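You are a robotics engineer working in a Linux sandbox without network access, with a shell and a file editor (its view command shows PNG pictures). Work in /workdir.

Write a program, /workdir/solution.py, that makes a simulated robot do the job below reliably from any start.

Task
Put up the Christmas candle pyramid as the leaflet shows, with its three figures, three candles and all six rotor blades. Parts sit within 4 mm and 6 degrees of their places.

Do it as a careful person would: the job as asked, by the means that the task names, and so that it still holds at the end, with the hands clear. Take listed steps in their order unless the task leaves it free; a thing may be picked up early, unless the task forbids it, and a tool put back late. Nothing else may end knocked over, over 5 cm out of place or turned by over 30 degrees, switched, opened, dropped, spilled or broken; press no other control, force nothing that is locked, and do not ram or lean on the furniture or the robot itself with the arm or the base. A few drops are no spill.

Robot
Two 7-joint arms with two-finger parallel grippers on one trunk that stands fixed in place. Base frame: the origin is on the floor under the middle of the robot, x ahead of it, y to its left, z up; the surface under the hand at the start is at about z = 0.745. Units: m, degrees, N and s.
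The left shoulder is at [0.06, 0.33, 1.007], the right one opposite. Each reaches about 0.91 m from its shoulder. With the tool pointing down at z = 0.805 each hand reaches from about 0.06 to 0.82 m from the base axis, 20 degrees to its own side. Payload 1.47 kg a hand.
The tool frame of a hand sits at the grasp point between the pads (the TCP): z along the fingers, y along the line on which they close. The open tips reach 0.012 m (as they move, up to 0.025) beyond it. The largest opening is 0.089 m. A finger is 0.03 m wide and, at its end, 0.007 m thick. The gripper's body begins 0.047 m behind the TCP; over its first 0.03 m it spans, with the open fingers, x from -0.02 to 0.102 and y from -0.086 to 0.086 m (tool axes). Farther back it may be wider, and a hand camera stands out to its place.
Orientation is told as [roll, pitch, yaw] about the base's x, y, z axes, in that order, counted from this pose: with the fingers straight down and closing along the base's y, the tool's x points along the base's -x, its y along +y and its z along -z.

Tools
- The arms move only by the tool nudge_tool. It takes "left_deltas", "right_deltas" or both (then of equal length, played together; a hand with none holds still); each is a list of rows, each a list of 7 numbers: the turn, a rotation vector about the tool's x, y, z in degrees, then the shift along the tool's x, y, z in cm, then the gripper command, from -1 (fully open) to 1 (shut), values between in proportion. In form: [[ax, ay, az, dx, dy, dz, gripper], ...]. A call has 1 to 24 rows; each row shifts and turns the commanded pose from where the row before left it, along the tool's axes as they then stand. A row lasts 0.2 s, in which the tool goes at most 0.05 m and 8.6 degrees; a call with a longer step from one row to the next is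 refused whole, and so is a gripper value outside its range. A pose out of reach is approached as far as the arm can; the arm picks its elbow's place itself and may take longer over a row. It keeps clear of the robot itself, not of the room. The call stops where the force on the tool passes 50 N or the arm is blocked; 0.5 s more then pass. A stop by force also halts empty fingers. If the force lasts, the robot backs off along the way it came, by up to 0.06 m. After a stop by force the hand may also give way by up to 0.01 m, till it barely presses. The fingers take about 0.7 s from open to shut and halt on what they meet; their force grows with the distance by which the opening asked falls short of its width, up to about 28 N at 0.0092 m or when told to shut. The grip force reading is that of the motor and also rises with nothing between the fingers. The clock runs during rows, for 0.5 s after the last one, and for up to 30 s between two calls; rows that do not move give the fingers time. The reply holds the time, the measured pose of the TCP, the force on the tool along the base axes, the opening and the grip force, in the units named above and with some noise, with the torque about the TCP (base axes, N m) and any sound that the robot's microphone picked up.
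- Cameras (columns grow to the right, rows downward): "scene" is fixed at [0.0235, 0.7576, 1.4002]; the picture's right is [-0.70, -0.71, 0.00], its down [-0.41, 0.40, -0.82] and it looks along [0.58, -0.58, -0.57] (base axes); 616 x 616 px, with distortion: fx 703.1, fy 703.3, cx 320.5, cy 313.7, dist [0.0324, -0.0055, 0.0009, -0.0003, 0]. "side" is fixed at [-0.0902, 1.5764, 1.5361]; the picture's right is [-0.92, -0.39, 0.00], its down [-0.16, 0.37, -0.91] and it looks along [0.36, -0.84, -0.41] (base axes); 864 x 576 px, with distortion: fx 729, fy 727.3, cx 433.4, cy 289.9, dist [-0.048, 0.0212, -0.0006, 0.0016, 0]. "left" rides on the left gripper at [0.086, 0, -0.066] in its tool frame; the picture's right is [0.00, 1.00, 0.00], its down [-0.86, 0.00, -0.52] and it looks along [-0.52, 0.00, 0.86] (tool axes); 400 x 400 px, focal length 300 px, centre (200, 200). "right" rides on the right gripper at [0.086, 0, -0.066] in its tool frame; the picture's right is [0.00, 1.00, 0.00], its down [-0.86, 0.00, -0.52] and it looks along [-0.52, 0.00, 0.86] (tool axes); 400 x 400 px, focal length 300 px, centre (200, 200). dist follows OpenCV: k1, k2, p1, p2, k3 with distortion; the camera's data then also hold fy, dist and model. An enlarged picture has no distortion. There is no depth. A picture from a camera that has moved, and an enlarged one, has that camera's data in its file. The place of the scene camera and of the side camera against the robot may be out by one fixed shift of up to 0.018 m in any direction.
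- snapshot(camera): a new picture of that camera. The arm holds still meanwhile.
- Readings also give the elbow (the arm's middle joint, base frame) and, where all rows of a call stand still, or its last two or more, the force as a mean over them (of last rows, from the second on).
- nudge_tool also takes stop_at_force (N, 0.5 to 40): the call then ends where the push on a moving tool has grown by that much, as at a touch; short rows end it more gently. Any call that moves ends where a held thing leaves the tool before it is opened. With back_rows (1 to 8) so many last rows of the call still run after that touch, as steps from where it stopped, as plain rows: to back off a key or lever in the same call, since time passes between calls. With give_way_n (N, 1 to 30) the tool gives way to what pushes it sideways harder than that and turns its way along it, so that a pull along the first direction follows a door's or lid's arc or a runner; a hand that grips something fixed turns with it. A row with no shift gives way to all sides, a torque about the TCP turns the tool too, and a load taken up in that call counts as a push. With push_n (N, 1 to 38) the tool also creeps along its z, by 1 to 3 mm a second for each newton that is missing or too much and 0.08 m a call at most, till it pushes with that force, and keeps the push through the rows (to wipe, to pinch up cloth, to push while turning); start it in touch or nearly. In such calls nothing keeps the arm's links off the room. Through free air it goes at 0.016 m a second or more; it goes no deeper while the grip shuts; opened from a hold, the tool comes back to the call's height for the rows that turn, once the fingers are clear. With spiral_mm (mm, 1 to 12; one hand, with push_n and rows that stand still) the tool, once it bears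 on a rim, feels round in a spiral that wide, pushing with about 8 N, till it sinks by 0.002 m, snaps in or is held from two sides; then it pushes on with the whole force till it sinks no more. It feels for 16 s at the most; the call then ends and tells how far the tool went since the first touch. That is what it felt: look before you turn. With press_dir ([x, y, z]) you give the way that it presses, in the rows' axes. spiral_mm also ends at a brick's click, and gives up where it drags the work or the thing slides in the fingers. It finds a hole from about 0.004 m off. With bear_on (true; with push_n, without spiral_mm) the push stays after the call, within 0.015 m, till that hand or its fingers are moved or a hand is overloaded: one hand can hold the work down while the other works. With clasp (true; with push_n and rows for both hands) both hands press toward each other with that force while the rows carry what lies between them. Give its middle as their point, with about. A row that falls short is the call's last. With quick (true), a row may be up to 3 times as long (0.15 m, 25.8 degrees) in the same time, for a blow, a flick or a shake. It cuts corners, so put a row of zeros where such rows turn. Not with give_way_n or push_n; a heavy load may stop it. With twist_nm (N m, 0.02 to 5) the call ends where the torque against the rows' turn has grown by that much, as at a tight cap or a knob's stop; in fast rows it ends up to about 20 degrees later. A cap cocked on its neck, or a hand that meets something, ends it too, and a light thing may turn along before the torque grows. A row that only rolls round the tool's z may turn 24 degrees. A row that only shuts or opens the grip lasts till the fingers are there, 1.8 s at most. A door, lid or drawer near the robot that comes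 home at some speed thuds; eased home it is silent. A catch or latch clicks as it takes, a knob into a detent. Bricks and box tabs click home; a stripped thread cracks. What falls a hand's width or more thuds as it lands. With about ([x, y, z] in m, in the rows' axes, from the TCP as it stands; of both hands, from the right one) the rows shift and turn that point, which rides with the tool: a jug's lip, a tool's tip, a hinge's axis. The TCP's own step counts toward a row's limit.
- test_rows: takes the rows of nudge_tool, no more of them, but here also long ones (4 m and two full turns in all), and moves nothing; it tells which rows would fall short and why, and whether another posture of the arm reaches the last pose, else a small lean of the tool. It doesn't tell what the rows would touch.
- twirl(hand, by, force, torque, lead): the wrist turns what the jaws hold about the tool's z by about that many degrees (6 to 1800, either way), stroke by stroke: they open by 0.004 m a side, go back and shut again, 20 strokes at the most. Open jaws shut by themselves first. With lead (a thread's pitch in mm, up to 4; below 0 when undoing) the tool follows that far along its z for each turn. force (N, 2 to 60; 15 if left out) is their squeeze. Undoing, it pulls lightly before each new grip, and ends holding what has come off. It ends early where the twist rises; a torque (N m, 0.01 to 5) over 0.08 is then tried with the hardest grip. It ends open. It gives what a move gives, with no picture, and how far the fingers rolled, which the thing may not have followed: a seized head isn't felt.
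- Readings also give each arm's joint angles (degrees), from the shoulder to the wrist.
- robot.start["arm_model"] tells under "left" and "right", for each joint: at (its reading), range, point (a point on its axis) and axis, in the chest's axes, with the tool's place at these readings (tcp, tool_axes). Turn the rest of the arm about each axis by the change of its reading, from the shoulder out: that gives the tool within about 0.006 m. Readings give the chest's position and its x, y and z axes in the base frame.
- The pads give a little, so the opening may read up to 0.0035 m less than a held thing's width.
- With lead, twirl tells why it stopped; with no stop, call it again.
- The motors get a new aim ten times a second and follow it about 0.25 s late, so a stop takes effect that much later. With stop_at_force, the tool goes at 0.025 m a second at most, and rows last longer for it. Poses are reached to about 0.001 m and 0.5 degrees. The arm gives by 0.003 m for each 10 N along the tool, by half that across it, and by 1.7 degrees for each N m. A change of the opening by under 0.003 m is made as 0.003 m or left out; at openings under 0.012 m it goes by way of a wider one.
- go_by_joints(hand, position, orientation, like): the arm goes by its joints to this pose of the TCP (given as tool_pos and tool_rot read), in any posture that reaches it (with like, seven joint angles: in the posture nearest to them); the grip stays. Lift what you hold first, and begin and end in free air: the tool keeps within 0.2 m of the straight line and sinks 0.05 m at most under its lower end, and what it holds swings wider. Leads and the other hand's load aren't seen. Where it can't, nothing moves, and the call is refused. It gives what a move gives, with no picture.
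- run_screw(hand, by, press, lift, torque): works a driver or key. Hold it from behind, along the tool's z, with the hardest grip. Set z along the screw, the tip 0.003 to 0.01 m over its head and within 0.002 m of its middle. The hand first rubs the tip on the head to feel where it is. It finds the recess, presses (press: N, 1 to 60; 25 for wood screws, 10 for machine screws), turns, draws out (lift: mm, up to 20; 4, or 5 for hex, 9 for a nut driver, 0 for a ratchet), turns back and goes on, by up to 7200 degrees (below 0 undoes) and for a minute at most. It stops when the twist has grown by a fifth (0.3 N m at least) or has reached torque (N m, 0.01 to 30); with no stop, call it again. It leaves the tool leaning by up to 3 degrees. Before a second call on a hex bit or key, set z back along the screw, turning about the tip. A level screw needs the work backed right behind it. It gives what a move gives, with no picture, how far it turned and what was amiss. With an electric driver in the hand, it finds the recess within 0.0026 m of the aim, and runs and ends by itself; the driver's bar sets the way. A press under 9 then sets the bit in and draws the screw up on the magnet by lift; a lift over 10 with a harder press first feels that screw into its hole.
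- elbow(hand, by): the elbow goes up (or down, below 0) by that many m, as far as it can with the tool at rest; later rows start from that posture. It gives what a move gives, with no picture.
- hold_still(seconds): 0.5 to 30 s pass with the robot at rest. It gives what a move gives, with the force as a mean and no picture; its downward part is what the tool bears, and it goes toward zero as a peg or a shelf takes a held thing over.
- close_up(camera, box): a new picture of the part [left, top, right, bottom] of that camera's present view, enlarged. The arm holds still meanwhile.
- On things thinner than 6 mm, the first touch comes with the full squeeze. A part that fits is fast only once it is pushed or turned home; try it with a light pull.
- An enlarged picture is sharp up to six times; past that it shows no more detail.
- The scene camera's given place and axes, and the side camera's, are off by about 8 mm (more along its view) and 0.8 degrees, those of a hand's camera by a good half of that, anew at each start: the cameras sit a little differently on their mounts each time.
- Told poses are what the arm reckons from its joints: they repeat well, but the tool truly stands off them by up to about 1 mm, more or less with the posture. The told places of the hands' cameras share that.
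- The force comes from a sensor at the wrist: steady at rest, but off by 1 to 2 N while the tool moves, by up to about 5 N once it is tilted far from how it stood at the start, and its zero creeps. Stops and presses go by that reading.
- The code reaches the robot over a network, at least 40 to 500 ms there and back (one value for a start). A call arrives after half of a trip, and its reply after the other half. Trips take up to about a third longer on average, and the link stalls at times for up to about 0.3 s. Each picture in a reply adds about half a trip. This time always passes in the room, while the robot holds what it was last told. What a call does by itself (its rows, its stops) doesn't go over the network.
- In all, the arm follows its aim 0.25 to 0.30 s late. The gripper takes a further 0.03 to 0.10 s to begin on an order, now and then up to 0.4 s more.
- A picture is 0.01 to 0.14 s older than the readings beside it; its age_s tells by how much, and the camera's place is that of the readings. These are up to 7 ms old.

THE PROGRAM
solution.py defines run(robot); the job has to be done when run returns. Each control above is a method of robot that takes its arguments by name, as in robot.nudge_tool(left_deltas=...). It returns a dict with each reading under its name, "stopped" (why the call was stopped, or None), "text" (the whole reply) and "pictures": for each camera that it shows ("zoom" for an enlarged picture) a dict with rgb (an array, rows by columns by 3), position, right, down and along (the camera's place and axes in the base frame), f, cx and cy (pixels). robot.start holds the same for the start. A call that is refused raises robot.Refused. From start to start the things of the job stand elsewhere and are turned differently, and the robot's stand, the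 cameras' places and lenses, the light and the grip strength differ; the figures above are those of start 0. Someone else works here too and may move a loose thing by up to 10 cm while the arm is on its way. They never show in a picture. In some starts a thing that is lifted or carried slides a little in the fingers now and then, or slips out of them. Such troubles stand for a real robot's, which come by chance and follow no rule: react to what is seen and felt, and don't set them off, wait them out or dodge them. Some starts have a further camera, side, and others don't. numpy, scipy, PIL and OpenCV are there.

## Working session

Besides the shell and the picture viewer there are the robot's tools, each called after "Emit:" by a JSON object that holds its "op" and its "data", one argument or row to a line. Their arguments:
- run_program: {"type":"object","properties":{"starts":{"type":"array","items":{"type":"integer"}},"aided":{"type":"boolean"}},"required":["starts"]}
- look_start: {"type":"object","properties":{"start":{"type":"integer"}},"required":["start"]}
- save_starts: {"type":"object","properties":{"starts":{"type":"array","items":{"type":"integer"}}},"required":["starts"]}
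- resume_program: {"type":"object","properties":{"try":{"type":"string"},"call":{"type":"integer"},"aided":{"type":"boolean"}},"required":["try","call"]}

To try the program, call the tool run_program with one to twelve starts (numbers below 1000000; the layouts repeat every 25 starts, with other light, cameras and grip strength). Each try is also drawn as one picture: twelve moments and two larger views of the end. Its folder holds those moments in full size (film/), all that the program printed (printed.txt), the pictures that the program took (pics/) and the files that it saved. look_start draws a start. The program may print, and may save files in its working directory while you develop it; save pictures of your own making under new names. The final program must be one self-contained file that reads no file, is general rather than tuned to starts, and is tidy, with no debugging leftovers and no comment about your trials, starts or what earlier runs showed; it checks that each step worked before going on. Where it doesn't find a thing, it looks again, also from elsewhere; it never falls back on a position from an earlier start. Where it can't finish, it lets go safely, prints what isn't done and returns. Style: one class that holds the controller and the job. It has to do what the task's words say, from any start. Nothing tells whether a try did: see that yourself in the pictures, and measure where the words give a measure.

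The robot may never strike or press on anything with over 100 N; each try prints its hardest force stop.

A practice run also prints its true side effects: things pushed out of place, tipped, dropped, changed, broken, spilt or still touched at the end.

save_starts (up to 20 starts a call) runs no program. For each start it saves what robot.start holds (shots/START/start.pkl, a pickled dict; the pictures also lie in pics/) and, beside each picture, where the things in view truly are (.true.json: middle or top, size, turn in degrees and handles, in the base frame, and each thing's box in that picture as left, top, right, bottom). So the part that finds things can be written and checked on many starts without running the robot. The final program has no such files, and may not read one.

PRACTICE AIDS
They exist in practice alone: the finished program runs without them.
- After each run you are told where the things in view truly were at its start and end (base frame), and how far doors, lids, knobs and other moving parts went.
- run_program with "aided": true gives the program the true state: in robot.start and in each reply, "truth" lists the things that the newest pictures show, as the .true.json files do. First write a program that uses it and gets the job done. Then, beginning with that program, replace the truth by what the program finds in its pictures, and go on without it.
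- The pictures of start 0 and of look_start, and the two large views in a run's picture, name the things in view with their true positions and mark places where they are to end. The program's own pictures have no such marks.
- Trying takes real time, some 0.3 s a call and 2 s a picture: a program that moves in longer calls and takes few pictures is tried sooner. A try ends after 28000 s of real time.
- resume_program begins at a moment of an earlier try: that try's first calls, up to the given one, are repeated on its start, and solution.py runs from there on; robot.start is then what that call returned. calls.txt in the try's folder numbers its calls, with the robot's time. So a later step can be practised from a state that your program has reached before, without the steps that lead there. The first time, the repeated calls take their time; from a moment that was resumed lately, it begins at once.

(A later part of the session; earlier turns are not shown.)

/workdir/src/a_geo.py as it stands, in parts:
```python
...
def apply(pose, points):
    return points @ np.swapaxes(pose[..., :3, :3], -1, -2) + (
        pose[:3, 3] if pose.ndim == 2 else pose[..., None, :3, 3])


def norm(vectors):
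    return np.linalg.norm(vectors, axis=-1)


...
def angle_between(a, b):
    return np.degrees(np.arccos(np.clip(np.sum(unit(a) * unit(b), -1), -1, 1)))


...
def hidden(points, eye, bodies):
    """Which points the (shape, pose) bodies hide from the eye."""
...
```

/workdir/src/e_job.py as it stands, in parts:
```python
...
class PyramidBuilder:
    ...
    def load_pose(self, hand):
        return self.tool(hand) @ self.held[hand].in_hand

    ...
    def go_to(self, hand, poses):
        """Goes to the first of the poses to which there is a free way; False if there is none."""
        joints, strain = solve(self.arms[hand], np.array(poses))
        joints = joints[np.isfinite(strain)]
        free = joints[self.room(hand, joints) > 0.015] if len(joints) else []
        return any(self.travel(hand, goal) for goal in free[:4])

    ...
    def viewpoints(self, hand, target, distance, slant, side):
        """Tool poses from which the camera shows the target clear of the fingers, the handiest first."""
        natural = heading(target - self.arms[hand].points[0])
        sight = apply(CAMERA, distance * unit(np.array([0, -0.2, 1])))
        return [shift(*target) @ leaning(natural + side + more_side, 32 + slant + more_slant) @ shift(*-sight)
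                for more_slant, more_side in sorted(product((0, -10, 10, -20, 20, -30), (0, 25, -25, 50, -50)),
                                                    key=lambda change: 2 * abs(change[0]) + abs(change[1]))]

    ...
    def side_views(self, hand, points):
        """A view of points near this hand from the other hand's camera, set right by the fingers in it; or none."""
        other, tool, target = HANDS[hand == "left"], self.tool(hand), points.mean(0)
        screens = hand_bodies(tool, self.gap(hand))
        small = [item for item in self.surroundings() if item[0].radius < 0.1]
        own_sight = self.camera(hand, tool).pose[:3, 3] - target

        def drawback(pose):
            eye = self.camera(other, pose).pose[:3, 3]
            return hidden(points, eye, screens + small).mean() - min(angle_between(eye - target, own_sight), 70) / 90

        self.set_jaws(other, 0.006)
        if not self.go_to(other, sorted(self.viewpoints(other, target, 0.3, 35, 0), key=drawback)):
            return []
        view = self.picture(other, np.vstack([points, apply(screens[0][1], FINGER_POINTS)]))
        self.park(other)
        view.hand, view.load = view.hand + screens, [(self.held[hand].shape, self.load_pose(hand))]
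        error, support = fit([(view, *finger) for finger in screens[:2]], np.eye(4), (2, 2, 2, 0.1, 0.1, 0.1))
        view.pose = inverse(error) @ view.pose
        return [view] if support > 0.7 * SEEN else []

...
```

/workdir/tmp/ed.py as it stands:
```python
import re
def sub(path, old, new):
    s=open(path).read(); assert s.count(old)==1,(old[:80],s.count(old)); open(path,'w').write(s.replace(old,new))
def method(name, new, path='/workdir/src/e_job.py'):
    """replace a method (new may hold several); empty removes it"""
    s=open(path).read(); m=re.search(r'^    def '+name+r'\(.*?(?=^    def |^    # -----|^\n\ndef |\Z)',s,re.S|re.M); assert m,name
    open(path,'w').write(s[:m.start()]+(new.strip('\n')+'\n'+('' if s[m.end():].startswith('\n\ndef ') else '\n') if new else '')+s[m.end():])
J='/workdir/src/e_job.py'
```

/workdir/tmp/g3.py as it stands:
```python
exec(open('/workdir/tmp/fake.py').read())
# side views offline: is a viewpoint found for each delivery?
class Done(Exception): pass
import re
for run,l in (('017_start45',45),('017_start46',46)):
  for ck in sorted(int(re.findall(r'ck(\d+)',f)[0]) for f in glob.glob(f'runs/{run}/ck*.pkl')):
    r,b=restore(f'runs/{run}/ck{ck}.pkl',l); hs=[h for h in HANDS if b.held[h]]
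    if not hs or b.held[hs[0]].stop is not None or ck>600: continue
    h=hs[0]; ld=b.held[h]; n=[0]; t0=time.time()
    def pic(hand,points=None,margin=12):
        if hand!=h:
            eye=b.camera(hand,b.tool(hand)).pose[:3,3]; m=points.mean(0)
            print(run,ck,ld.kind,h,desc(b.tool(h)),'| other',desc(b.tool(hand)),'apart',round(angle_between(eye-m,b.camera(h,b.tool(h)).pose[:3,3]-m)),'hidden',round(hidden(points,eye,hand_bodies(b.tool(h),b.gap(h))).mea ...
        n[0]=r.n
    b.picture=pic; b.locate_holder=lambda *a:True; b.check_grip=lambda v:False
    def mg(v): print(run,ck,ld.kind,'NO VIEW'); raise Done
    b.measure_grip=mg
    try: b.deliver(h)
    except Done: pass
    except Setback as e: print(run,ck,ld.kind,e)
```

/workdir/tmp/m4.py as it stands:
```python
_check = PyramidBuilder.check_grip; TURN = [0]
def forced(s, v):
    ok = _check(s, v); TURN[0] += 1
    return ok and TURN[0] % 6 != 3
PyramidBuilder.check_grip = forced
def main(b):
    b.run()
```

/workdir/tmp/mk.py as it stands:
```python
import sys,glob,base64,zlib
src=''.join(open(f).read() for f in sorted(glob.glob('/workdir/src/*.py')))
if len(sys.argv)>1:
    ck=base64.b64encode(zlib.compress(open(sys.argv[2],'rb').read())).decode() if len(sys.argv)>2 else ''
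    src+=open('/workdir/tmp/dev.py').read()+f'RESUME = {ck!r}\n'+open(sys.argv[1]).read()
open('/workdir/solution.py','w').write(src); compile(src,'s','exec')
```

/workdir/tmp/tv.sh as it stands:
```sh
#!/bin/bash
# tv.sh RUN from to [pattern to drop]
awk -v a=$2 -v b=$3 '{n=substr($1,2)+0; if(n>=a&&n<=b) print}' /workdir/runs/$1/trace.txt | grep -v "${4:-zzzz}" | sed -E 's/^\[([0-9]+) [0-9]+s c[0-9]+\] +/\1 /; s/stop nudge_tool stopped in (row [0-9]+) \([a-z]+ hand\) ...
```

```bash
cd /workdir; python3 - <<'E'
exec(open('/workdir/tmp/ed.py').read())
sub(J,'''        if not self.go_to(other, sorted(self.viewpoints(other, target, 0.3, 35, 0), key=drawback)):
''','''        poses = [pose for side in (-35, 35) for pose in self.viewpoints(other, target, 0.3, 25, side)]
        if not self.go_to(other, sorted(poses, key=drawback)):
''')
sub('tmp/g3.py','n=[0];','n=[0]; r.width=ld.width;')
sub('tmp/g3.py','m=points.mean(0)','points=apply(b.load_pose(h),ld.shape.skin[::20]); m=points.mean(0)')
E
time OMP_NUM_THREADS=1 python3 tmp/g3.py; python3 tmp/mk.py tmp/m4.py
```

```text
017_start45 101 turntable left az95 ln15 | other az98 ln77 apart 86 hidden 0.1 calls 4 0.9s
017_start45 133 fir left az51 ln10L | other az23 ln77 apart 23 hidden 0.33 calls 4 1.2s
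017_start45 178 fir left az101 ln10L | other az19 ln77 apart 68 hidden 0.79 calls 4 1.4s
017_start45 202 snowman left az146 ln10L | other az3 ln77 apart 105 hidden 0.26 calls 5 1.0s
017_start45 248 candle left az-39 ln40 | other az94 ln77 apart 57 hidden 0.29 calls 4 0.8s
017_start45 275 candle left az125 ln10L | other az4 ln77 apart 95 hidden 0.5 calls 5 0.9s
017_start45 303 candle left az141 ln10L | other az5 ln77 apart 103 hidden 0.37 calls 5 0.8s
017_start45 361 candle left az-40 ln39 | other az104 ln77 apart 56 hidden 0.26 calls 4 0.7s
017_start45 388 pillar left az21 ln40 | other az97 ln77 apart 67 hidden 0.32 calls 4 0.9s
017_start45 421 pillar left az6 ln40 | other az97 ln77 apart 68 hidden 0.3 calls 4 1.0s
017_start45 450 pillar left az-173 ln10L | other az8 ln57 apart 97 hidden 0.02 calls 5 0.8s
017_start45 477 shaft left az-2 ln40 | other az100 ln77 apart 68 hidden 0.4 calls 4 0.8s
017_start45 535 yoke left az-54 ln15 | other az5 ln77 apart 68 hidden 0.15 calls 5 0.6s
017_start45 564 hub left az73 ln15 | other az74 ln77 apart 84 hidden 0.04 calls 4 1.0s
017_start45 589 blade left az44 ln15 | other az101 ln77 apart 70 hidden 0.3 calls 4 1.2s
017_start46 99 turntable left az96 ln15 | other az100 ln77 apart 83 hidden 0.11 calls 4 1.0s
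017_start46 131 fir left az-138 ln10L | other az55 ln57 apart 90 hidden 0.03 calls 4 0.9s
017_start46 203 fir left az104 ln10L | other az21 ln77 apart 67 hidden 0.79 calls 4 1.1s
017_start46 246 snowman left az147 ln10L | other az5 ln77 apart 102 hidden 0.19 calls 5 0.9s
017_start46 292 candle left az-54 ln40 | other az96 ln77 apart 54 hidden 0.16 calls 5 0.9s
017_start46 332 candle left az-115 ln10L | other az59 ln67 apart 103 hidden 0.0 calls 4 1.0s
017_start46 362 candle left az65 ln10L | other az53 ln77 apart 12 hidden 0.32 calls 5 1.3s
017_start46 390 candle left az-97 ln37 | other az78 ln77 apart 51 hidden 0.08 calls 4 0.7s
017_start46 415 pillar left az-158 ln10L | other az2 ln57 apart 93 hidden 0.04 calls 4 0.9s
017_start46 448 pillar left az-158 ln10L | other az9 ln67 apart 104 hidden 0.01 calls 5 0.8s
017_start46 484 pillar left az6 ln40 | other az97 ln77 apart 64 hidden 0.3 calls 5 1.0s
017_start46 514 shaft left az-1 ln40 | other az56 ln77 apart 65 hidden 0.45 calls 4 0.7s
017_start46 544 yoke left az-55 ln30 | other az59 ln77 apart 58 hidden 0.14 calls 4 0.6s
017_start46 569 hub left az-104 ln15 | other az29 ln77 apart 43 hidden 0.15 calls 5 1.1s
017_start46 598 blade right az60 ln45 | other az-58 ln77 apart 51 hidden 0.34 calls 4 0.9s
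real	0m30.812s
user	0m30.484s
sys	0m0.300s
```

```bash
cd /workdir; python3 - <<'E'
exec(open('/workdir/tmp/ed.py').read())
sub(J,'''        poses = [pose for side in (-35, 35) for pose in self.viewpoints(other, target, 0.3, 25, side)]
''','''        poses = [pose for distance, side in product((0.3, 0.38), (-35, 35))
                 for pose in self.viewpoints(other, target, distance, 25, side)]
''')
sub(J,'''            return hidden(points, eye, screens + small).mean() - min(angle_between(eye - target, own_sight), 70) / 90
''','''            apart = min(angle_between(eye - target, own_sight), 60)
            return hidden(points, eye, screens + small).mean() + norm(eye - target) - apart / 70
''')
E
OMP_NUM_THREADS=1 python3 tmp/g3.py | awk '{print $3,$5,$6,$9,$10,$12,$14}' | paste -sd'|'; python3 tmp/mk.py tmp/m4.py
```

```text
turntable az95 ln15 az98 ln77 86 0.1|fir az51 ln10L az23 ln77 23 0.33|fir az101 ln10L az-1 ln77 82 0.64|snowman az146 ln10L az3 ln77 105 0.26|candle az-39 ln40 az94 ln77 57 0.29|candle az125 ln10L az4 ln77 95 0.5|candle az141 ln10L az5 ln77 103 0.37|candle az-40 ln39 az104 ln77 56 0.26|pillar az21 ln40 az97 ln77 67 0.32|pillar az6 ln40 az97 ln77 68 0.3|pillar az-173 ln10L az8 ln57 97 0.02|shaft az-2 ln40 az55 ln77 67 0.45|yoke az-54 ln15 az50 ln77 59 0.12|hub az73 ln15 az74 ln77 84 0.04|blade az44 ln15 az101 ln67 60 0.41|turntable az96 ln15 az100 ln77 83 0.11|fir az-138 ln10L az55 ln57 90 0.03|fir az104 ln10L az1 ln77 81 0.64|snowman az147 ln10L az5 ln77 102 0.19|candle az-54 ln40 az96 ln77 54 0.16|candle az-115 ln10L az59 ln67 103 0.0|candle az65 ln10L az53 ln77 12 0.32|candle az-97 ln37 az78 ln77 51 0.08|pillar az-158 ln10L az2 ln57 93 0.04|pillar az-158 ln10L az34 ln67 104 0.07|pillar az6 ln40 az97 ln77 64 0.3|shaft az-1 ln40 az56 ln77 65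 0.45|yoke az-55 ln30 az59 ln77 58 0.14|hub az-104 ln15 az29 ln77 43 0.15|blade az60 ln45 az-58 ln77 51 0.34
```

```bash
cd /workdir; python3 - <<'E'
exec(open('/workdir/tmp/ed.py').read())
sub(J,'+ norm(eye - target) - apart / 70','+ 2 * norm(eye - target) - apart / 35')
E
OMP_NUM_THREADS=1 python3 tmp/g3.py | awk '{print $3,$12,$14}' | paste -sd'|'; python3 tmp/mk.py tmp/m4.py
```

```text
turntable 86 0.1|fir 40 0.59|fir 68 0.79|snowman 105 0.26|candle 57 0.29|candle 95 0.5|candle 103 0.37|candle 56 0.26|pillar 67 0.32|pillar 68 0.3|pillar 97 0.02|shaft 68 0.4|yoke 68 0.15|hub 84 0.04|blade 70 0.3|turntable 83 0.11|fir 90 0.03|fir 67 0.79|snowman 102 0.19|candle 54 0.16|candle 103 0.0|candle 33 0.5|candle 51 0.08|pillar 93 0.04|pillar 104 0.07|pillar 64 0.3|shaft 65 0.45|yoke 58 0.14|hub 43 0.15|blade 51 0.34
```

Emit:
{"op": "run_program", "data": {
  "starts": [70,50,52,71,73,61],
  "aided": true
}}

```text
start 70: the simulator could not run this start; take another

start 50: the program ran to its end; ended at 1846 s after 1068 calls; force stops 0; side effects: none; picture: runs/022_start50/film.png
truly, at the start (base frame, m): pyramid plinth middle [0.703, 0.133, 0.76], turned 0.0 degrees; turntable middle [0.616, 0.346, 0.768], turned -89.0 degrees; wooden snowman middle [0.438, -0.006, 0.756], turned 93.0 degrees; wooden fir middle [0.408, -0.131, 0.756], turned 89.0 degrees; wooden fir middle [0.444, -0.197, 0.757], turned 88.0 degrees; slim red candle middle [0.624, 0.014, 0.772], turned -27.0 degrees; turned pillar middle [0.707, 0.509, 0.815], turned -89.0 degrees; slim red candle middle [0.528, -0.03, 0.778], turned 7.0 degrees; turned pillar middle [0.708, 0.449, 0.815], turned -89.0 degrees; slim red candle middle [0.682, -0.113, 0.778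], turned -160.0 degrees; turned pillar middle [0.708, 0.389, 0.815], turned -89.0 degrees; pyramid shaft middle [0.709, 0.329, 0.812], turned -89.0 degrees; three-armed yoke middle [0.562, 0.465, 0.755], turned -89.0 degrees; rotor hub middle [0.521, 0.337, 0.774], turned -89.0 degrees; rotor blade middle [0.734, -0.044, 0.755], turned 36.0 degrees; rotor blade middle [0.755, -0.207, 0.755], turned -9.0 degrees
truly, at the end (base frame, m): pyramid plinth middle [0.703, 0.132, 0.76], turned 1.0 degrees; turntable middle [0.703, 0.132, 0.78], turned -59.0 degrees; wooden snowman middle [0.677, 0.118, 0.796], turned -129.0 degrees; wooden fir middle [0.809, 0.115, 0.756], turned -173.0 degrees; wooden fir middle [0.703, 0.164, 0.796], turned -178.0 degrees; slim red candle middle [0.77, 0.171, 0.79], turned 16.0 degrees; turned pillar middle [0.703, 0.199, 0.814], turned -104.0 degrees; slim red candle middle [0.636, 0.17, 0.79], turned 30.0 degrees; turned pillar middle [0.643, 0.102, 0.814], turned -105.0 degrees; slim red candle middle [0.702, 0.054, 0.791], turned -165.0 degrees; turned pillar middle [0.758, 0.098, 0.814], turned -107.0 degrees; pyramid shaft middle [0.701, 0.133, 0.839], turned -83.0 degrees; three-armed yoke middle [0.713, 0.125, 0.871], turned -124.0 degrees; rotor hub middle [0.744, 0.046, 0.789], turned -28.0 degrees; rotor blade middle [0.794, 0.014, 0.772], turned -31.0 degrees; rotor blade middle [0.691, 0.078, 0.806], turned 149.0 degrees
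Setback: the candle did not go in.
Setback: the blade can't be set in with this grip.
Setback: the hub is not where it was.
Setback: the hub is not where it was.
Setback: the hub is not where it was.
Setback: the hub is not where it was.
Setback: the hub can't be made out.
Setback: the blade is not where it was.
Setback: no grip suits the blade.
Setback: no grip suits the blade.
Not done: 1 x blade
dev stop

start 52: the simulator could not run this start; take another

start 71: the simulator could not run this start; take another

start 73: the program ran to its end; ended at 2042 s after 1100 calls; force stops 0; side effects: none; picture: runs/022_start73/film.png
truly, at the start (base frame, m): pyramid plinth middle [0.558, -0.434, 0.76], turned -134.0 degrees; turntable middle [0.701, -0.277, 0.768], turned -133.0 degrees; wooden snowman middle [0.306, -0.466, 0.781], turned -135.0 degrees; wooden fir middle [0.303, -0.536, 0.764], turned 23.0 degrees; wooden fir middle [0.243, -0.472, 0.775], turned 132.0 degrees; slim red candle middle [0.284, -0.433, 0.772], turned -1.0 degrees; turned pillar middle [0.879, -0.22, 0.815], turned -133.0 degrees; slim red candle middle [0.391, -0.442, 0.772], turned -84.0 degrees; turned pillar middle [0.838, -0.264, 0.815], turned -133.0 degrees; slim red candle middle [0.219, -0.553, 0.778], turned -135.0 degrees; turned pillar middle [0.798, -0.308, 0.815], turned -133.0 degrees; pyramid shaft middle [0.757, -0.352, 0.812], turned -133.0 degrees; three-armed yoke middle [0.743, -0.152, 0.755], turned -133.0 degrees; rotor hub middle [0.625, -0.217, 0.774], turned -133.0 degrees; rotor blade middle [0.481, -0.627, 0.755], turned -38.0 degrees; rotor blade middle [0.362, -0.709, 0.762], turned 18.0 degrees
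truly, at the end (base frame, m): pyramid plinth middle [0.558, -0.434, 0.76], turned -134.0 degrees; turntable middle [0.559, -0.434, 0.78], turned -132.0 degrees; wooden snowman middle [0.535, -0.412, 0.795], turned -103.0 degrees; wooden fir middle [0.552, -0.465, 0.796], turned -176.0 degrees; wooden fir middle [0.589, -0.424, 0.796], turned -135.0 degrees; slim red candle middle [0.633, -0.413, 0.79], turned -15.0 degrees; turned pillar middle [0.605, -0.48, 0.813], turned -59.0 degrees; slim red candle middle [0.539, -0.508, 0.79], turned -72.0 degrees; turned pillar middle [0.495, -0.452, 0.814], turned -44.0 degrees; slim red candle middle [0.503, -0.38, 0.79], turned -76.0 degrees; turned pillar middle [0.575, -0.37, 0.814], turned -135.0 degrees; pyramid shaft middle [0.559, -0.434, 0.838], turned -141.0 degrees; three-armed yoke middle [0.571, -0.445, 0.87], turned -134.0 degrees; rotor hub middle [0.559, -0.434, 0.912], turned 167.0 degrees; rotor blade middle [0.516, -0.481, 0.903], turned -133.0 degrees; rotor blade middle [0.602, -0.387, 0.904], turned 47.0 degrees
solution.py:696: RuntimeWarning: divide by zero encountered in divide
  x, y = (np.reshape(points[..., i] / points[..., 2] * float(view.f) + float(view.centre[i]), (-1, 4, count))
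Setback: the turntable slipped out of the fingers.
The pyramid is up.

start 61: the simulator could not run this start; take another
```

```bash
cd /workdir; free -m; ls runs | grep 022; for d in runs/022*; do echo $d; ls $d | wc -l; tail -2 $d/trace.txt | cut -c1-150; done; dmesg 2>/dev/null | tail -3; W=200 tmp/tv.sh 022_start50 0 1100 'touch\|fit#\|stop nudge\|detect\|appraise\|ENTER\|lifted\|letgo\|insert' | tail -90
```

```text
               total        used        free      shared  buff/cache   available
Mem:            3984         337        3512          13         357        3647
Swap:              0           0           0
022_start50
022_start52
022_start61
022_start70
022_start71
022_start73
runs/022_start50
64
[1067 3320s c479] ENOUGH
[1067 3320s c479] end
runs/022_start52
5
[86 275s c66]   detect hub [8, 22] [(0.21, 507, 253, 750, 1), (0.03, 503, 240, 784, 128)]
[86 276s c66]   ENTER [('hub', 0.21, 507, 253, 750, 1)] 
runs/022_start61
5
[87 223s c54]   detect turntable [8, 22] [(0.31, 609, 354, 750, 1)]
[87 224s c54]   ENTER [('turntab', 0.31, 609, 354, 750, 1)] 
runs/022_start70
5
[87 261s c80]   ENTER [('blade', 0.42, 623, -285, 762, 35)] 
[87 261s c81]   ENTER [('blade', 0.28, 764, -93, 758, 35)] 
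runs/022_start71
5
[86 232s c53]   detect turntable [8, 22] [(0.32, 609, 352, 751, 0)]
[86 233s c54]   ENTER [('turntab', 0.32, 609, 352, 751, 0)] 
runs/022_start73
54
[1079 3302s c459]   rotor 560.1 -434.8 890.0 1.2 -0.7 -132.5 ['0.3 -0.1 1.0 -1.7 4.0 -0.2', '0.1 -0.4 0.1 0.9 5.0 0.5', '0.2 -0.5 -0.0 -1.8 2.6 0.1', 
[1081 3306s c459] end
303 MEASURED 2 3.4 1.0 3.0 6.2 -12.3 -0.5
307 SLID?
324 pecks [[0.6, -0.6, 15.1], [-0.9, -1.1, 15.5], [2.0, 0.6, 12.7], [0.7, -0.7, 14.3], [-0.2, 0.9, 15.3]]
324 SETBACK in place : the candle did not go in
327 SLID?
337 MEASURED 2 -2.5 -0.2 -2.9 -5.8 10.2 -0.2
346 pecks [[0.2, -0.1, -0.2], [0.4, -0.4, -0.2]]
349 VERIFIED candle True
349 TAKE candle 681.9 -114.0 752.6 0.9 0.8 130.0 left cost 1.0 w14 az-39 lean16 
377 pecks [[0.7, 0.1, -0.4], [0.5, 0.1, -0.5]]
380 VERIFIED candle True
380 TAKE candle 624.3 12.9 746.3 0.8 -0.4 -164.5 left cost 0.9 w14 az-76 lean16 
398 SLID?
406 MEASURED 2 0.3 -1.7 -2.2 -0.2 0.3 0.2
415 pecks [[-0.1, -0.8, -0.8], [-0.3, -0.4, -0.9]]
418 VERIFIED candle True
418 TAKE pillar 708.2 448.1 751.0 -0.3 -0.8 0.4 left cost 0.7 w14 az14 lean16 
452 pecks [[-0.2, -0.6, 6.1], [0.7, 0.3, 6.8], [-0.6, -0.0, -2.7], [-0.1, 0.1, -2.7]]
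455 LOOK AGAIN pillar
467 VERIFIED pillar True
467 TAKE pillar 707.1 508.5 750.9 -0.0 -0.4 0.5 left cost 0.7 w14 az15 lean15 
500 pecks [[-0.5, -0.2, 5.8], [0.7, -0.2, 6.9], [-1.3, -0.4, -2.6], [-0.8, -0.4, -2.7]]
503 VERIFIED pillar True
503 TAKE pillar 708.7 387.9 750.4 -0.2 -0.3 0.5 left cost 0.8 w14 az-0 lean15 
531 MEASURED 2 -0.3 0.1 0.8 0.1 0.3 0.3
535 SLID?
546 pecks [[-0.5, 0.1, 7.1], [1.0, -0.2, 8.3], [-1.6, -0.0, -1.9], [-0.6, 0.2, -2.2]]
549 VERIFIED pillar True
549 TAKE shaft 708.2 328.5 750.7 -0.3 -0.5 0.5 left cost 0.7 w10 az-1 lean15 
577 pecks [[0.8, -0.2, 0.8], [1.9, -0.1, 0.8]]
580 VERIFIED shaft True
580 TAKE yoke 545.3 464.8 749.2 0.3 0.3 120.3 left cost 2.0 w16 az58 lean5 
598 SLID?
606 MEASURED 2 0.6 0.5 -3.0 2.4 1.7 -0.2
615 pecks [[0.2, -0.7, -0.6], [-0.3, -0.8, -0.8]]
618 VERIFIED yoke True
618 TAKE hub 520.1 336.1 749.7 0.0 0.6 90.4 left cost 0.9 w16 az106 lean14 
635 SLID?
645 MEASURED 2 -1.2 -0.6 -0.3 0.1 -0.2 1.3
654 pecks [[-0.0, -0.9, 2.3], [0.1, -0.7, 2.1]]
657 VERIFIED hub True
657 TAKE blade 711.2 -201.2 763.4 -33.5 12.7 -9.2 right cost 3.8 w9 az-57 lean38 
677 SLID?
685 MEASURED 2 -0.0 0.7 0.5 0.6 4.7 -0.2
685 SETBACK in place : the blade can't be set in with this grip
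685 PUTDOWN blade
692 TAKE blade 711.1 -202.8 762.9 -31.8 12.5 -8.7 right cost 4.1 w9 az-42 lean42 
718 pecks [[0.2, -0.0, 1.4], [0.7, 0.1, 1.0]]
721 VERIFIED blade True
721 TAKE blade 699.0 -72.0 760.8 -27.9 11.0 36.2 left cost 2.7 w9 az-82 lean32 
749 SLID?
753 pecks [[0.0, 0.5, 1.4], [-0.7, 0.6, 0.9]]
756 VERIFIED blade True
756 TAKE blade 632.0 -138.9 767.0 -1.5 3.1 -89.6 left cost 3.5 w9 az-92 lean32 
786 pecks [[-0.2, 0.5, 0.1], [-0.0, 1.0, -0.5]]
789 VERIFIED blade True
789 TAKE blade 633.0 -17.5 765.9 -0.3 2.0 -90.3 right cost 4.1 w9 az90 lean47 
815 pecks [[-0.0, 1.6, -0.3], [-0.8, 1.4, -1.0]]
818 VERIFIED blade True
818 TAKE blade 566.2 -139.0 766.5 0.2 2.5 -89.8 right cost 3.6 w9 az-90 lean43 
854 pecks [[0.4, -0.1, 1.2], [1.2, -1.1, 0.7]]
857 VERIFIED blade True
857 SPIN 30 right cost 2.6 az36 lean47
873 spun 707.2 130.4 889.3 2.1 6.5 -16.1
873 TAKE blade 567.1 -17.4 765.3 -0.3 1.8 -90.4 right cost 3.2 w9 az90 lean47 
893 SLID?
901 MEASURED 2 1.1 0.6 -0.8 0.7 -0.4 -0.6
905 SLID?
921 pecks [[0.9, -1.5, 8.0], [-0.1, -0.5, 8.3], [0.6, -0.5, 8.4], [0.5, -1.8, 8.1], [-0.4, -0.7, -0.7], [-0.1, -1.7, -1.1]]
924 LOOK AGAIN blade
937 VERIFIED blade False
937 TAKE blade 691.6 134.7 904.8 5.5 0.4 164.6 left cost 3.3 w9 az-23 lean36 
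963 SETBACK in place : the hub is not where it was
976 SETBACK in place : the hub is not where it was
989 SETBACK in place : the hub is not where it was
1002 SETBACK in place : the hub is not where it was
1002 PUTDOWN blade
1009 SPIN -60 left cost 2.6 az55 lean28
1015 SETBACK in spin : the hub can't be made out
1015 TAKE blade 687.4 134.8 903.1 8.0 0.6 162.9 left cost 6.9 w9 az-25 lean46 
1021 LOSE blade
1021 SETBACK in take : the blade is not where it was
1021 SEARCH ['blade'] 1
1032 racks []
1032 LOOK AGAIN blade
1047 SETBACK in fetch : no grip suits the blade
1047 LOOK AGAIN blade
1064 SETBACK in fetch : no grip suits the blade
1067 ENOUGH
1067 end
```

View /workdir/runs/022_start73/film.png

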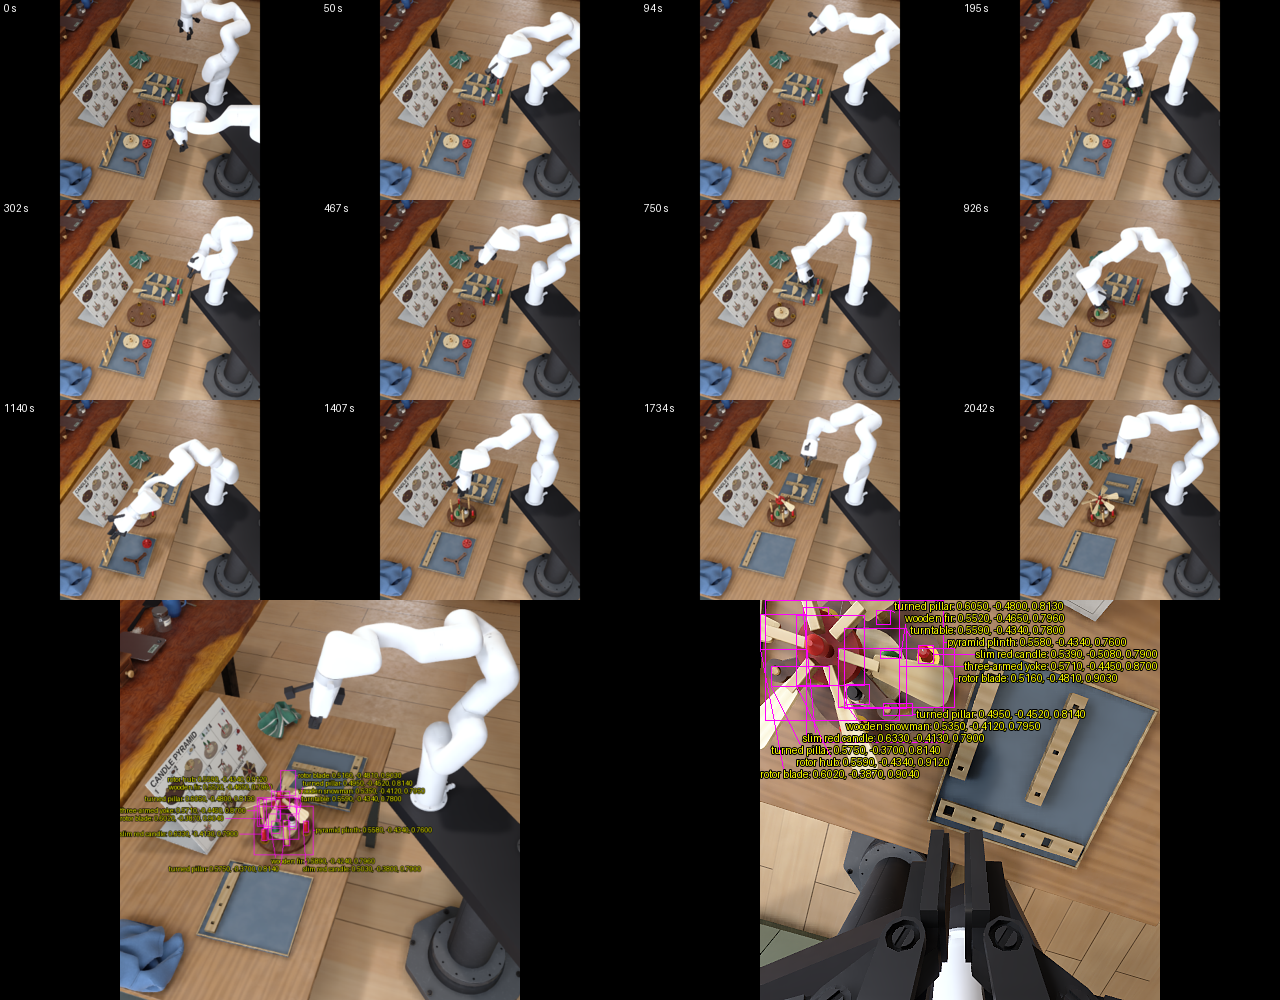

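```bash
cd /workdir && wc -l src/*.py && ls runs | tail -20 && free -m && cat tmp/mk.py tmp/m1.py tmp/m4.py && cat tmp/dev.py
```

```text
   321 src/a_geo.py
    58 src/b_parts.py
   166 src/c_arm.py
   289 src/d_find.py
    98 src/d_grip.py
   966 src/e_job.py
  1898 total
014_start48
015_start20
015_start46
016_start20
017_start25
017_start27
017_start45
017_start46
018_start25
018_start27
018_start45
019_start25
020_start25
021_start25
022_start50
022_start52
022_start61
022_start70
022_start71
022_start73
               total        used        free      shared  buff/cache   available
Mem:            3984         334        3651          13         222        3650
Swap:              0           0           0
import sys,glob,base64,zlib
src=''.join(open(f).read() for f in sorted(glob.glob('/workdir/src/*.py')))
if len(sys.argv)>1:
    ck=base64.b64encode(zlib.compress(open(sys.argv[2],'rb').read())).decode() if len(sys.argv)>2 else ''
    src+=open('/workdir/tmp/dev.py').read()+f'RESUME = {ck!r}\n'+open(sys.argv[1]).read()
open('/workdir/solution.py','w').write(src); compile(src,'s','exec')
def main(b):
    b.run()
_check = PyramidBuilder.check_grip; TURN = [0]
def forced(s, v):
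    ok = _check(s, v); TURN[0] += 1
    return ok and TURN[0] % 6 != 3
PyramidBuilder.check_grip = forced
def main(b):
    b.run()


# ======================================================== development only
import pickle, time, traceback, base64, zlib
TRACE = open('trace.txt', 'w'); PICS = []; FITS = []; T0 = time.time(); CALLS = [0]; B = [None]; TRUTH = {}
def p6(T): return ' '.join(f'{v:.1f}' for v in np.r_[T[:3, 3] * 1e3, Rotation.from_matrix(T[:3, :3]).as_euler('xyz', degrees=True)])
def log(*a): print(f'[{CALLS[0]} {time.time() - T0:.0f}s c{time.process_time():.0f}]', *a, file=TRACE, flush=True)
class Proxy:
    def __init__(s, r): s.r = r; s.start = r.start; s.Refused = r.Refused
    def __getattr__(s, n):
        def call(**k):
            CALLS[0] += 1
            try: out = getattr(s.r, n)(**k)
            except s.Refused as e: CALLS[0] -= 1; log('   REFUSED', n, str(e)[:300], {a: np.round(v, 3).tolist() for a, v in k.items() if a in ('position', 'orientation', 'like')}); raise
            if out.get('stopped'): log('   stop', n, str(out['stopped'])[:70], [out[h + '_ft_force'] for h in HANDS if h + '_deltas' in k or k.get('hand') == h])
            if 'truth' in out and out['pictures']: TRUTH[CALLS[0]] = out['truth']
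            heard = [l for l in out['text'].split('\n') if any(w in l for w in ('heard', 'sound', 'thud', 'click', 'crack'))]
            if heard: log('   SOUND', heard)
            return out
        return call
NAMES = {id(s): k for k, s in SHAPES.items()}; NAMES[id(FINGER)] = 'finger'
_fit = fit; QUIET = [0]
def fit(sights, pose, spread, frame=None, others=(), search=True):
    out, sup = _fit(sights, pose, spread, frame, others, search)
    if sights and not QUIET[0] and hasattr(sights[0][0], 'n') and (NAMES[id(sights[0][1])] != 'finger' or len(sights) == 2):
        d = out @ inverse(pose); m = apply(pose @ sights[0][2], sights[0][1].middle)
        log(f'  fit#{len(FITS)}', NAMES[id(sights[0][1])], 'p', sorted({v.n for v, _, _ in sights}), f'sup {sup:.2f} by', ((apply(d, m) - m) * 1e3).round(1), Rotation.from_matrix(d[:3, :3]).as_rotvec(degrees=True).round(1), '->', p6(out))
        FITS.append(dict(sights=[(v.n, NAMES[id(s)], o) for v, s, o in sights], start=pose, pose=out, spread=spread, frame=frame, others=[(NAMES[id(s)], p) for s, p in others if id(s) in NAMES], poses={v.n: v.pose for v, _, _ in sights}))
    return out, sup
def brief(ts): return [(t.kind[:7], round(float(t.merit), 2), *(t.pose[:3, 3] * 1e3).round().astype(int).tolist(), round(tilt(t.pose))) for t in ts]
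def quiet(f, tell):
    def g(*a):
        QUIET[0] += 1
        try: out = f(*a)
        finally: QUIET[0] -= 1
        if not QUIET[0]: tell(out, *a)
        return out
    return g
detect = quiet(detect, lambda o, kind, views, *a: log('  detect', kind, [v.n for v in views][::max(1, len(views) - 1)], [b[1:] for b in brief(o[:a[3] + 1])]))
in_racks = quiet(in_racks, lambda o, *a: log('  racks', brief(o)))
appraise = quiet(appraise, lambda o, *a: log('  appraise', brief([o])))
def wrap(name, before=None, after=None):
    if not hasattr(PyramidBuilder, name): return
    old = getattr(PyramidBuilder, name)
    def new(s, *a, **k):
        if before: before(s, *a, **k)
        try: out = old(s, *a, **k)
        except Setback as e:
            if not hasattr(e, 'told'): e.told = 1; log('SETBACK in', name, ':', e)
            raise
        if after: after(s, out, *a, **k)
        return out
    setattr(PyramidBuilder, name, new)
def keep(s, v, hand, *a):
    v.n = len(PICS); PICS.append(dict(jpg=cv2.imencode('.png', v.rgb)[1], pose=v.pose, f=v.f, centre=v.centre, tool=v.tool, gap=v.gap, hand=hand, call=CALLS[0], load=(s.held[hand].kind, s.held[hand].in_hand.copy()) if s.held[hand] else None))
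wrap('picture', after=keep)
wrap('calibrate', after=lambda s, o, h: log('calibrate', h, round(o[1], 2), p6(o[0])))
def desc(T): return f'az{heading(T[:3, 2]):.0f} lean{angle_between(T[:3, 2], -UP):.0f}{"" if T[2, 0] > -.05 else " camlow"}'
wrap('take', before=lambda s, p: log('TAKE', p.thing.kind, p6(p.thing.pose), p.hand, f'cost {p.cost:.1f} w{p.width * 1e3:.0f}', desc(p.thing.pose @ p.grip), '' if p.stop is None else 'STOP ' + p6(p.stop)), after=lambda s, o, p: log('  lifted gap', s.gap(p.hand), 'F', s.force(p.hand)))
def off(s, h, g): return p6(inverse(g) @ s.load_pose(h))
wrap('insert', before=lambda s, h, g: log('  insert', desc(s.tool(h)), 'seat', p6(g), 'from', off(s, h, g), 'F', s.force(h)), after=lambda s, o, h, g: log('  inserted', o, off(s, h, g), 'F', s.force(h)))
wrap('spin', before=lambda s, p, a: log('SPIN', a, p.hand, f'cost {p.cost:.1f}', desc(p.thing.pose @ p.grip)), after=lambda s, o, p, a: log('  spun', p6(p.thing.pose)))
wrap('let_go', before=lambda s, h, w: log('  letgo gap', s.gap(h), 'F', s.force(h)))
wrap('check_grip', after=lambda s, o, v: o or log('  SLID?'))
wrap('measure_grip', before=lambda s, vs: setattr(s.held[vs[0].side], 'was', s.held[vs[0].side].gripped), after=lambda s, o, vs: log('  MEASURED', len(vs), p6(inverse(s.held[vs[0].side].was) @ s.held[vs[0].side].gripped)))
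_slide = PyramidBuilder.slide; PECKS = []
def slide(s, h, way, step=10 * MM, touch=None):
    o = _slide(s, h, way, step, touch)
    if touch in (3.5, 7) and s.held[h] and GOAL: PECKS.append((inverse(GOAL[0]) @ s.load_pose(h))[:3, 3].dot(1e3 * np.eye(3)).round(1).tolist())
    return o
PyramidBuilder.slide = slide; GOAL = []
wrap('insert', before=lambda s, h, g: (GOAL.insert(0, g), PECKS.clear()), after=lambda s, o, h, g: log('  pecks', PECKS))
wrap('put_down', before=lambda s, h: log('PUTDOWN', s.held[h].kind))
wrap('verify', after=lambda s, o, h, t, *a: log('  VERIFIED', t.kind, t.parent is not None))
wrap('enter', after=lambda s, o, t, v: any(t is x for x in s.things) and log('  ENTER', brief([t]), 'seated' if t.parent else ''))
wrap('check_rotor', before=lambda s: log('CHECK ROTOR'), after=lambda s, o: log('  rotor', p6(s.all_of('hub')[0].pose), [p6(inverse(s.all_of('hub')[0].pose @ t.seat) @ t.pose) for t in s.all_of('blade') if t.parent]))
wrap('search', before=lambda s: log('SEARCH', s.missing(), len(s.clues)))
wrap('lose', before=lambda s, t: log('LOSE', t.kind))
wrap('look_again', before=lambda s, t: log('LOOK AGAIN', t.kind))
for n in ('place', 'move', 'swing', 'nudge', 'outlook', 'fetch', 'check_load'): wrap(n)
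def state_of(b):
    ix = {id(t): i for i, t in enumerate(b.things)}
    d = {k: v for k, v in b.__dict__.items() if k not in ('robot', 'state', 'things', 'held', 'busy_with') and not callable(v)}
    d['things'] = [{**{k: v for k, v in t.__dict__.items() if k != 'shape'}, 'parent': ix.get(id(t.parent))} for t in b.things]
    d['held'] = {h: ix.get(id(t)) for h, t in b.held.items()}; d['calls'] = CALLS[0]
    return d
def checkpoint(b, tag=''):
    pickle.dump(state_of(b), open(f'ck{CALLS[0]}.pkl', 'wb')); dump(b) if len(PICS) > getattr(dump, 'n', 0) + 25 else None
def dump(b):
    dump.n = len(PICS); pickle.dump(dict(pics=PICS, fits=FITS, state=state_of(b), truth=TRUTH), open('log.pkl', 'wb'))
def restore(robot, d):
    b = PyramidBuilder.__new__(PyramidBuilder)
    CALLS[0] = d.pop('calls'); b.__dict__.update(d); b.robot = robot; b.state = robot.start; b.busy_with = None; b.finished = False
    b.things = [Record(shape=SHAPES[t['kind']], **t) for t in d['things']]
    for t in b.things: t.spins = getattr(t, 'spins', 0); t.parent = None if t.parent is None else b.things[t.parent]
    b.held = {h: None if i is None else b.things[i] for h, i in d['held'].items()}
    return b
STEPS = [0]; SETBACKS = []
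class Enough(Exception): pass
def before_step(s):
    checkpoint(s); STEPS[0] += 1
    if len(SETBACKS) >= MOST_SETBACKS or time.time() - T0 > MOST_TIME or DONE(s): raise Enough()
wrap('advance', before=before_step)
wrap('recover', before=lambda s: SETBACKS.append(1))
MOST_SETBACKS = 10; MOST_TIME = 6500; DONE = lambda s: False
def run(robot):
    robot = Proxy(robot)
    b = B[0] = restore(robot, pickle.loads(zlib.decompress(base64.b64decode(RESUME)))) if RESUME else PyramidBuilder(robot)
    if RESUME: b.get_ready = lambda: None
    try: main(b)
    except Enough: log('ENOUGH'); print('dev stop')
    except BaseException: log(traceback.format_exc()); print(traceback.format_exc()[-300:])
    finally: dump(b); log('end')
```

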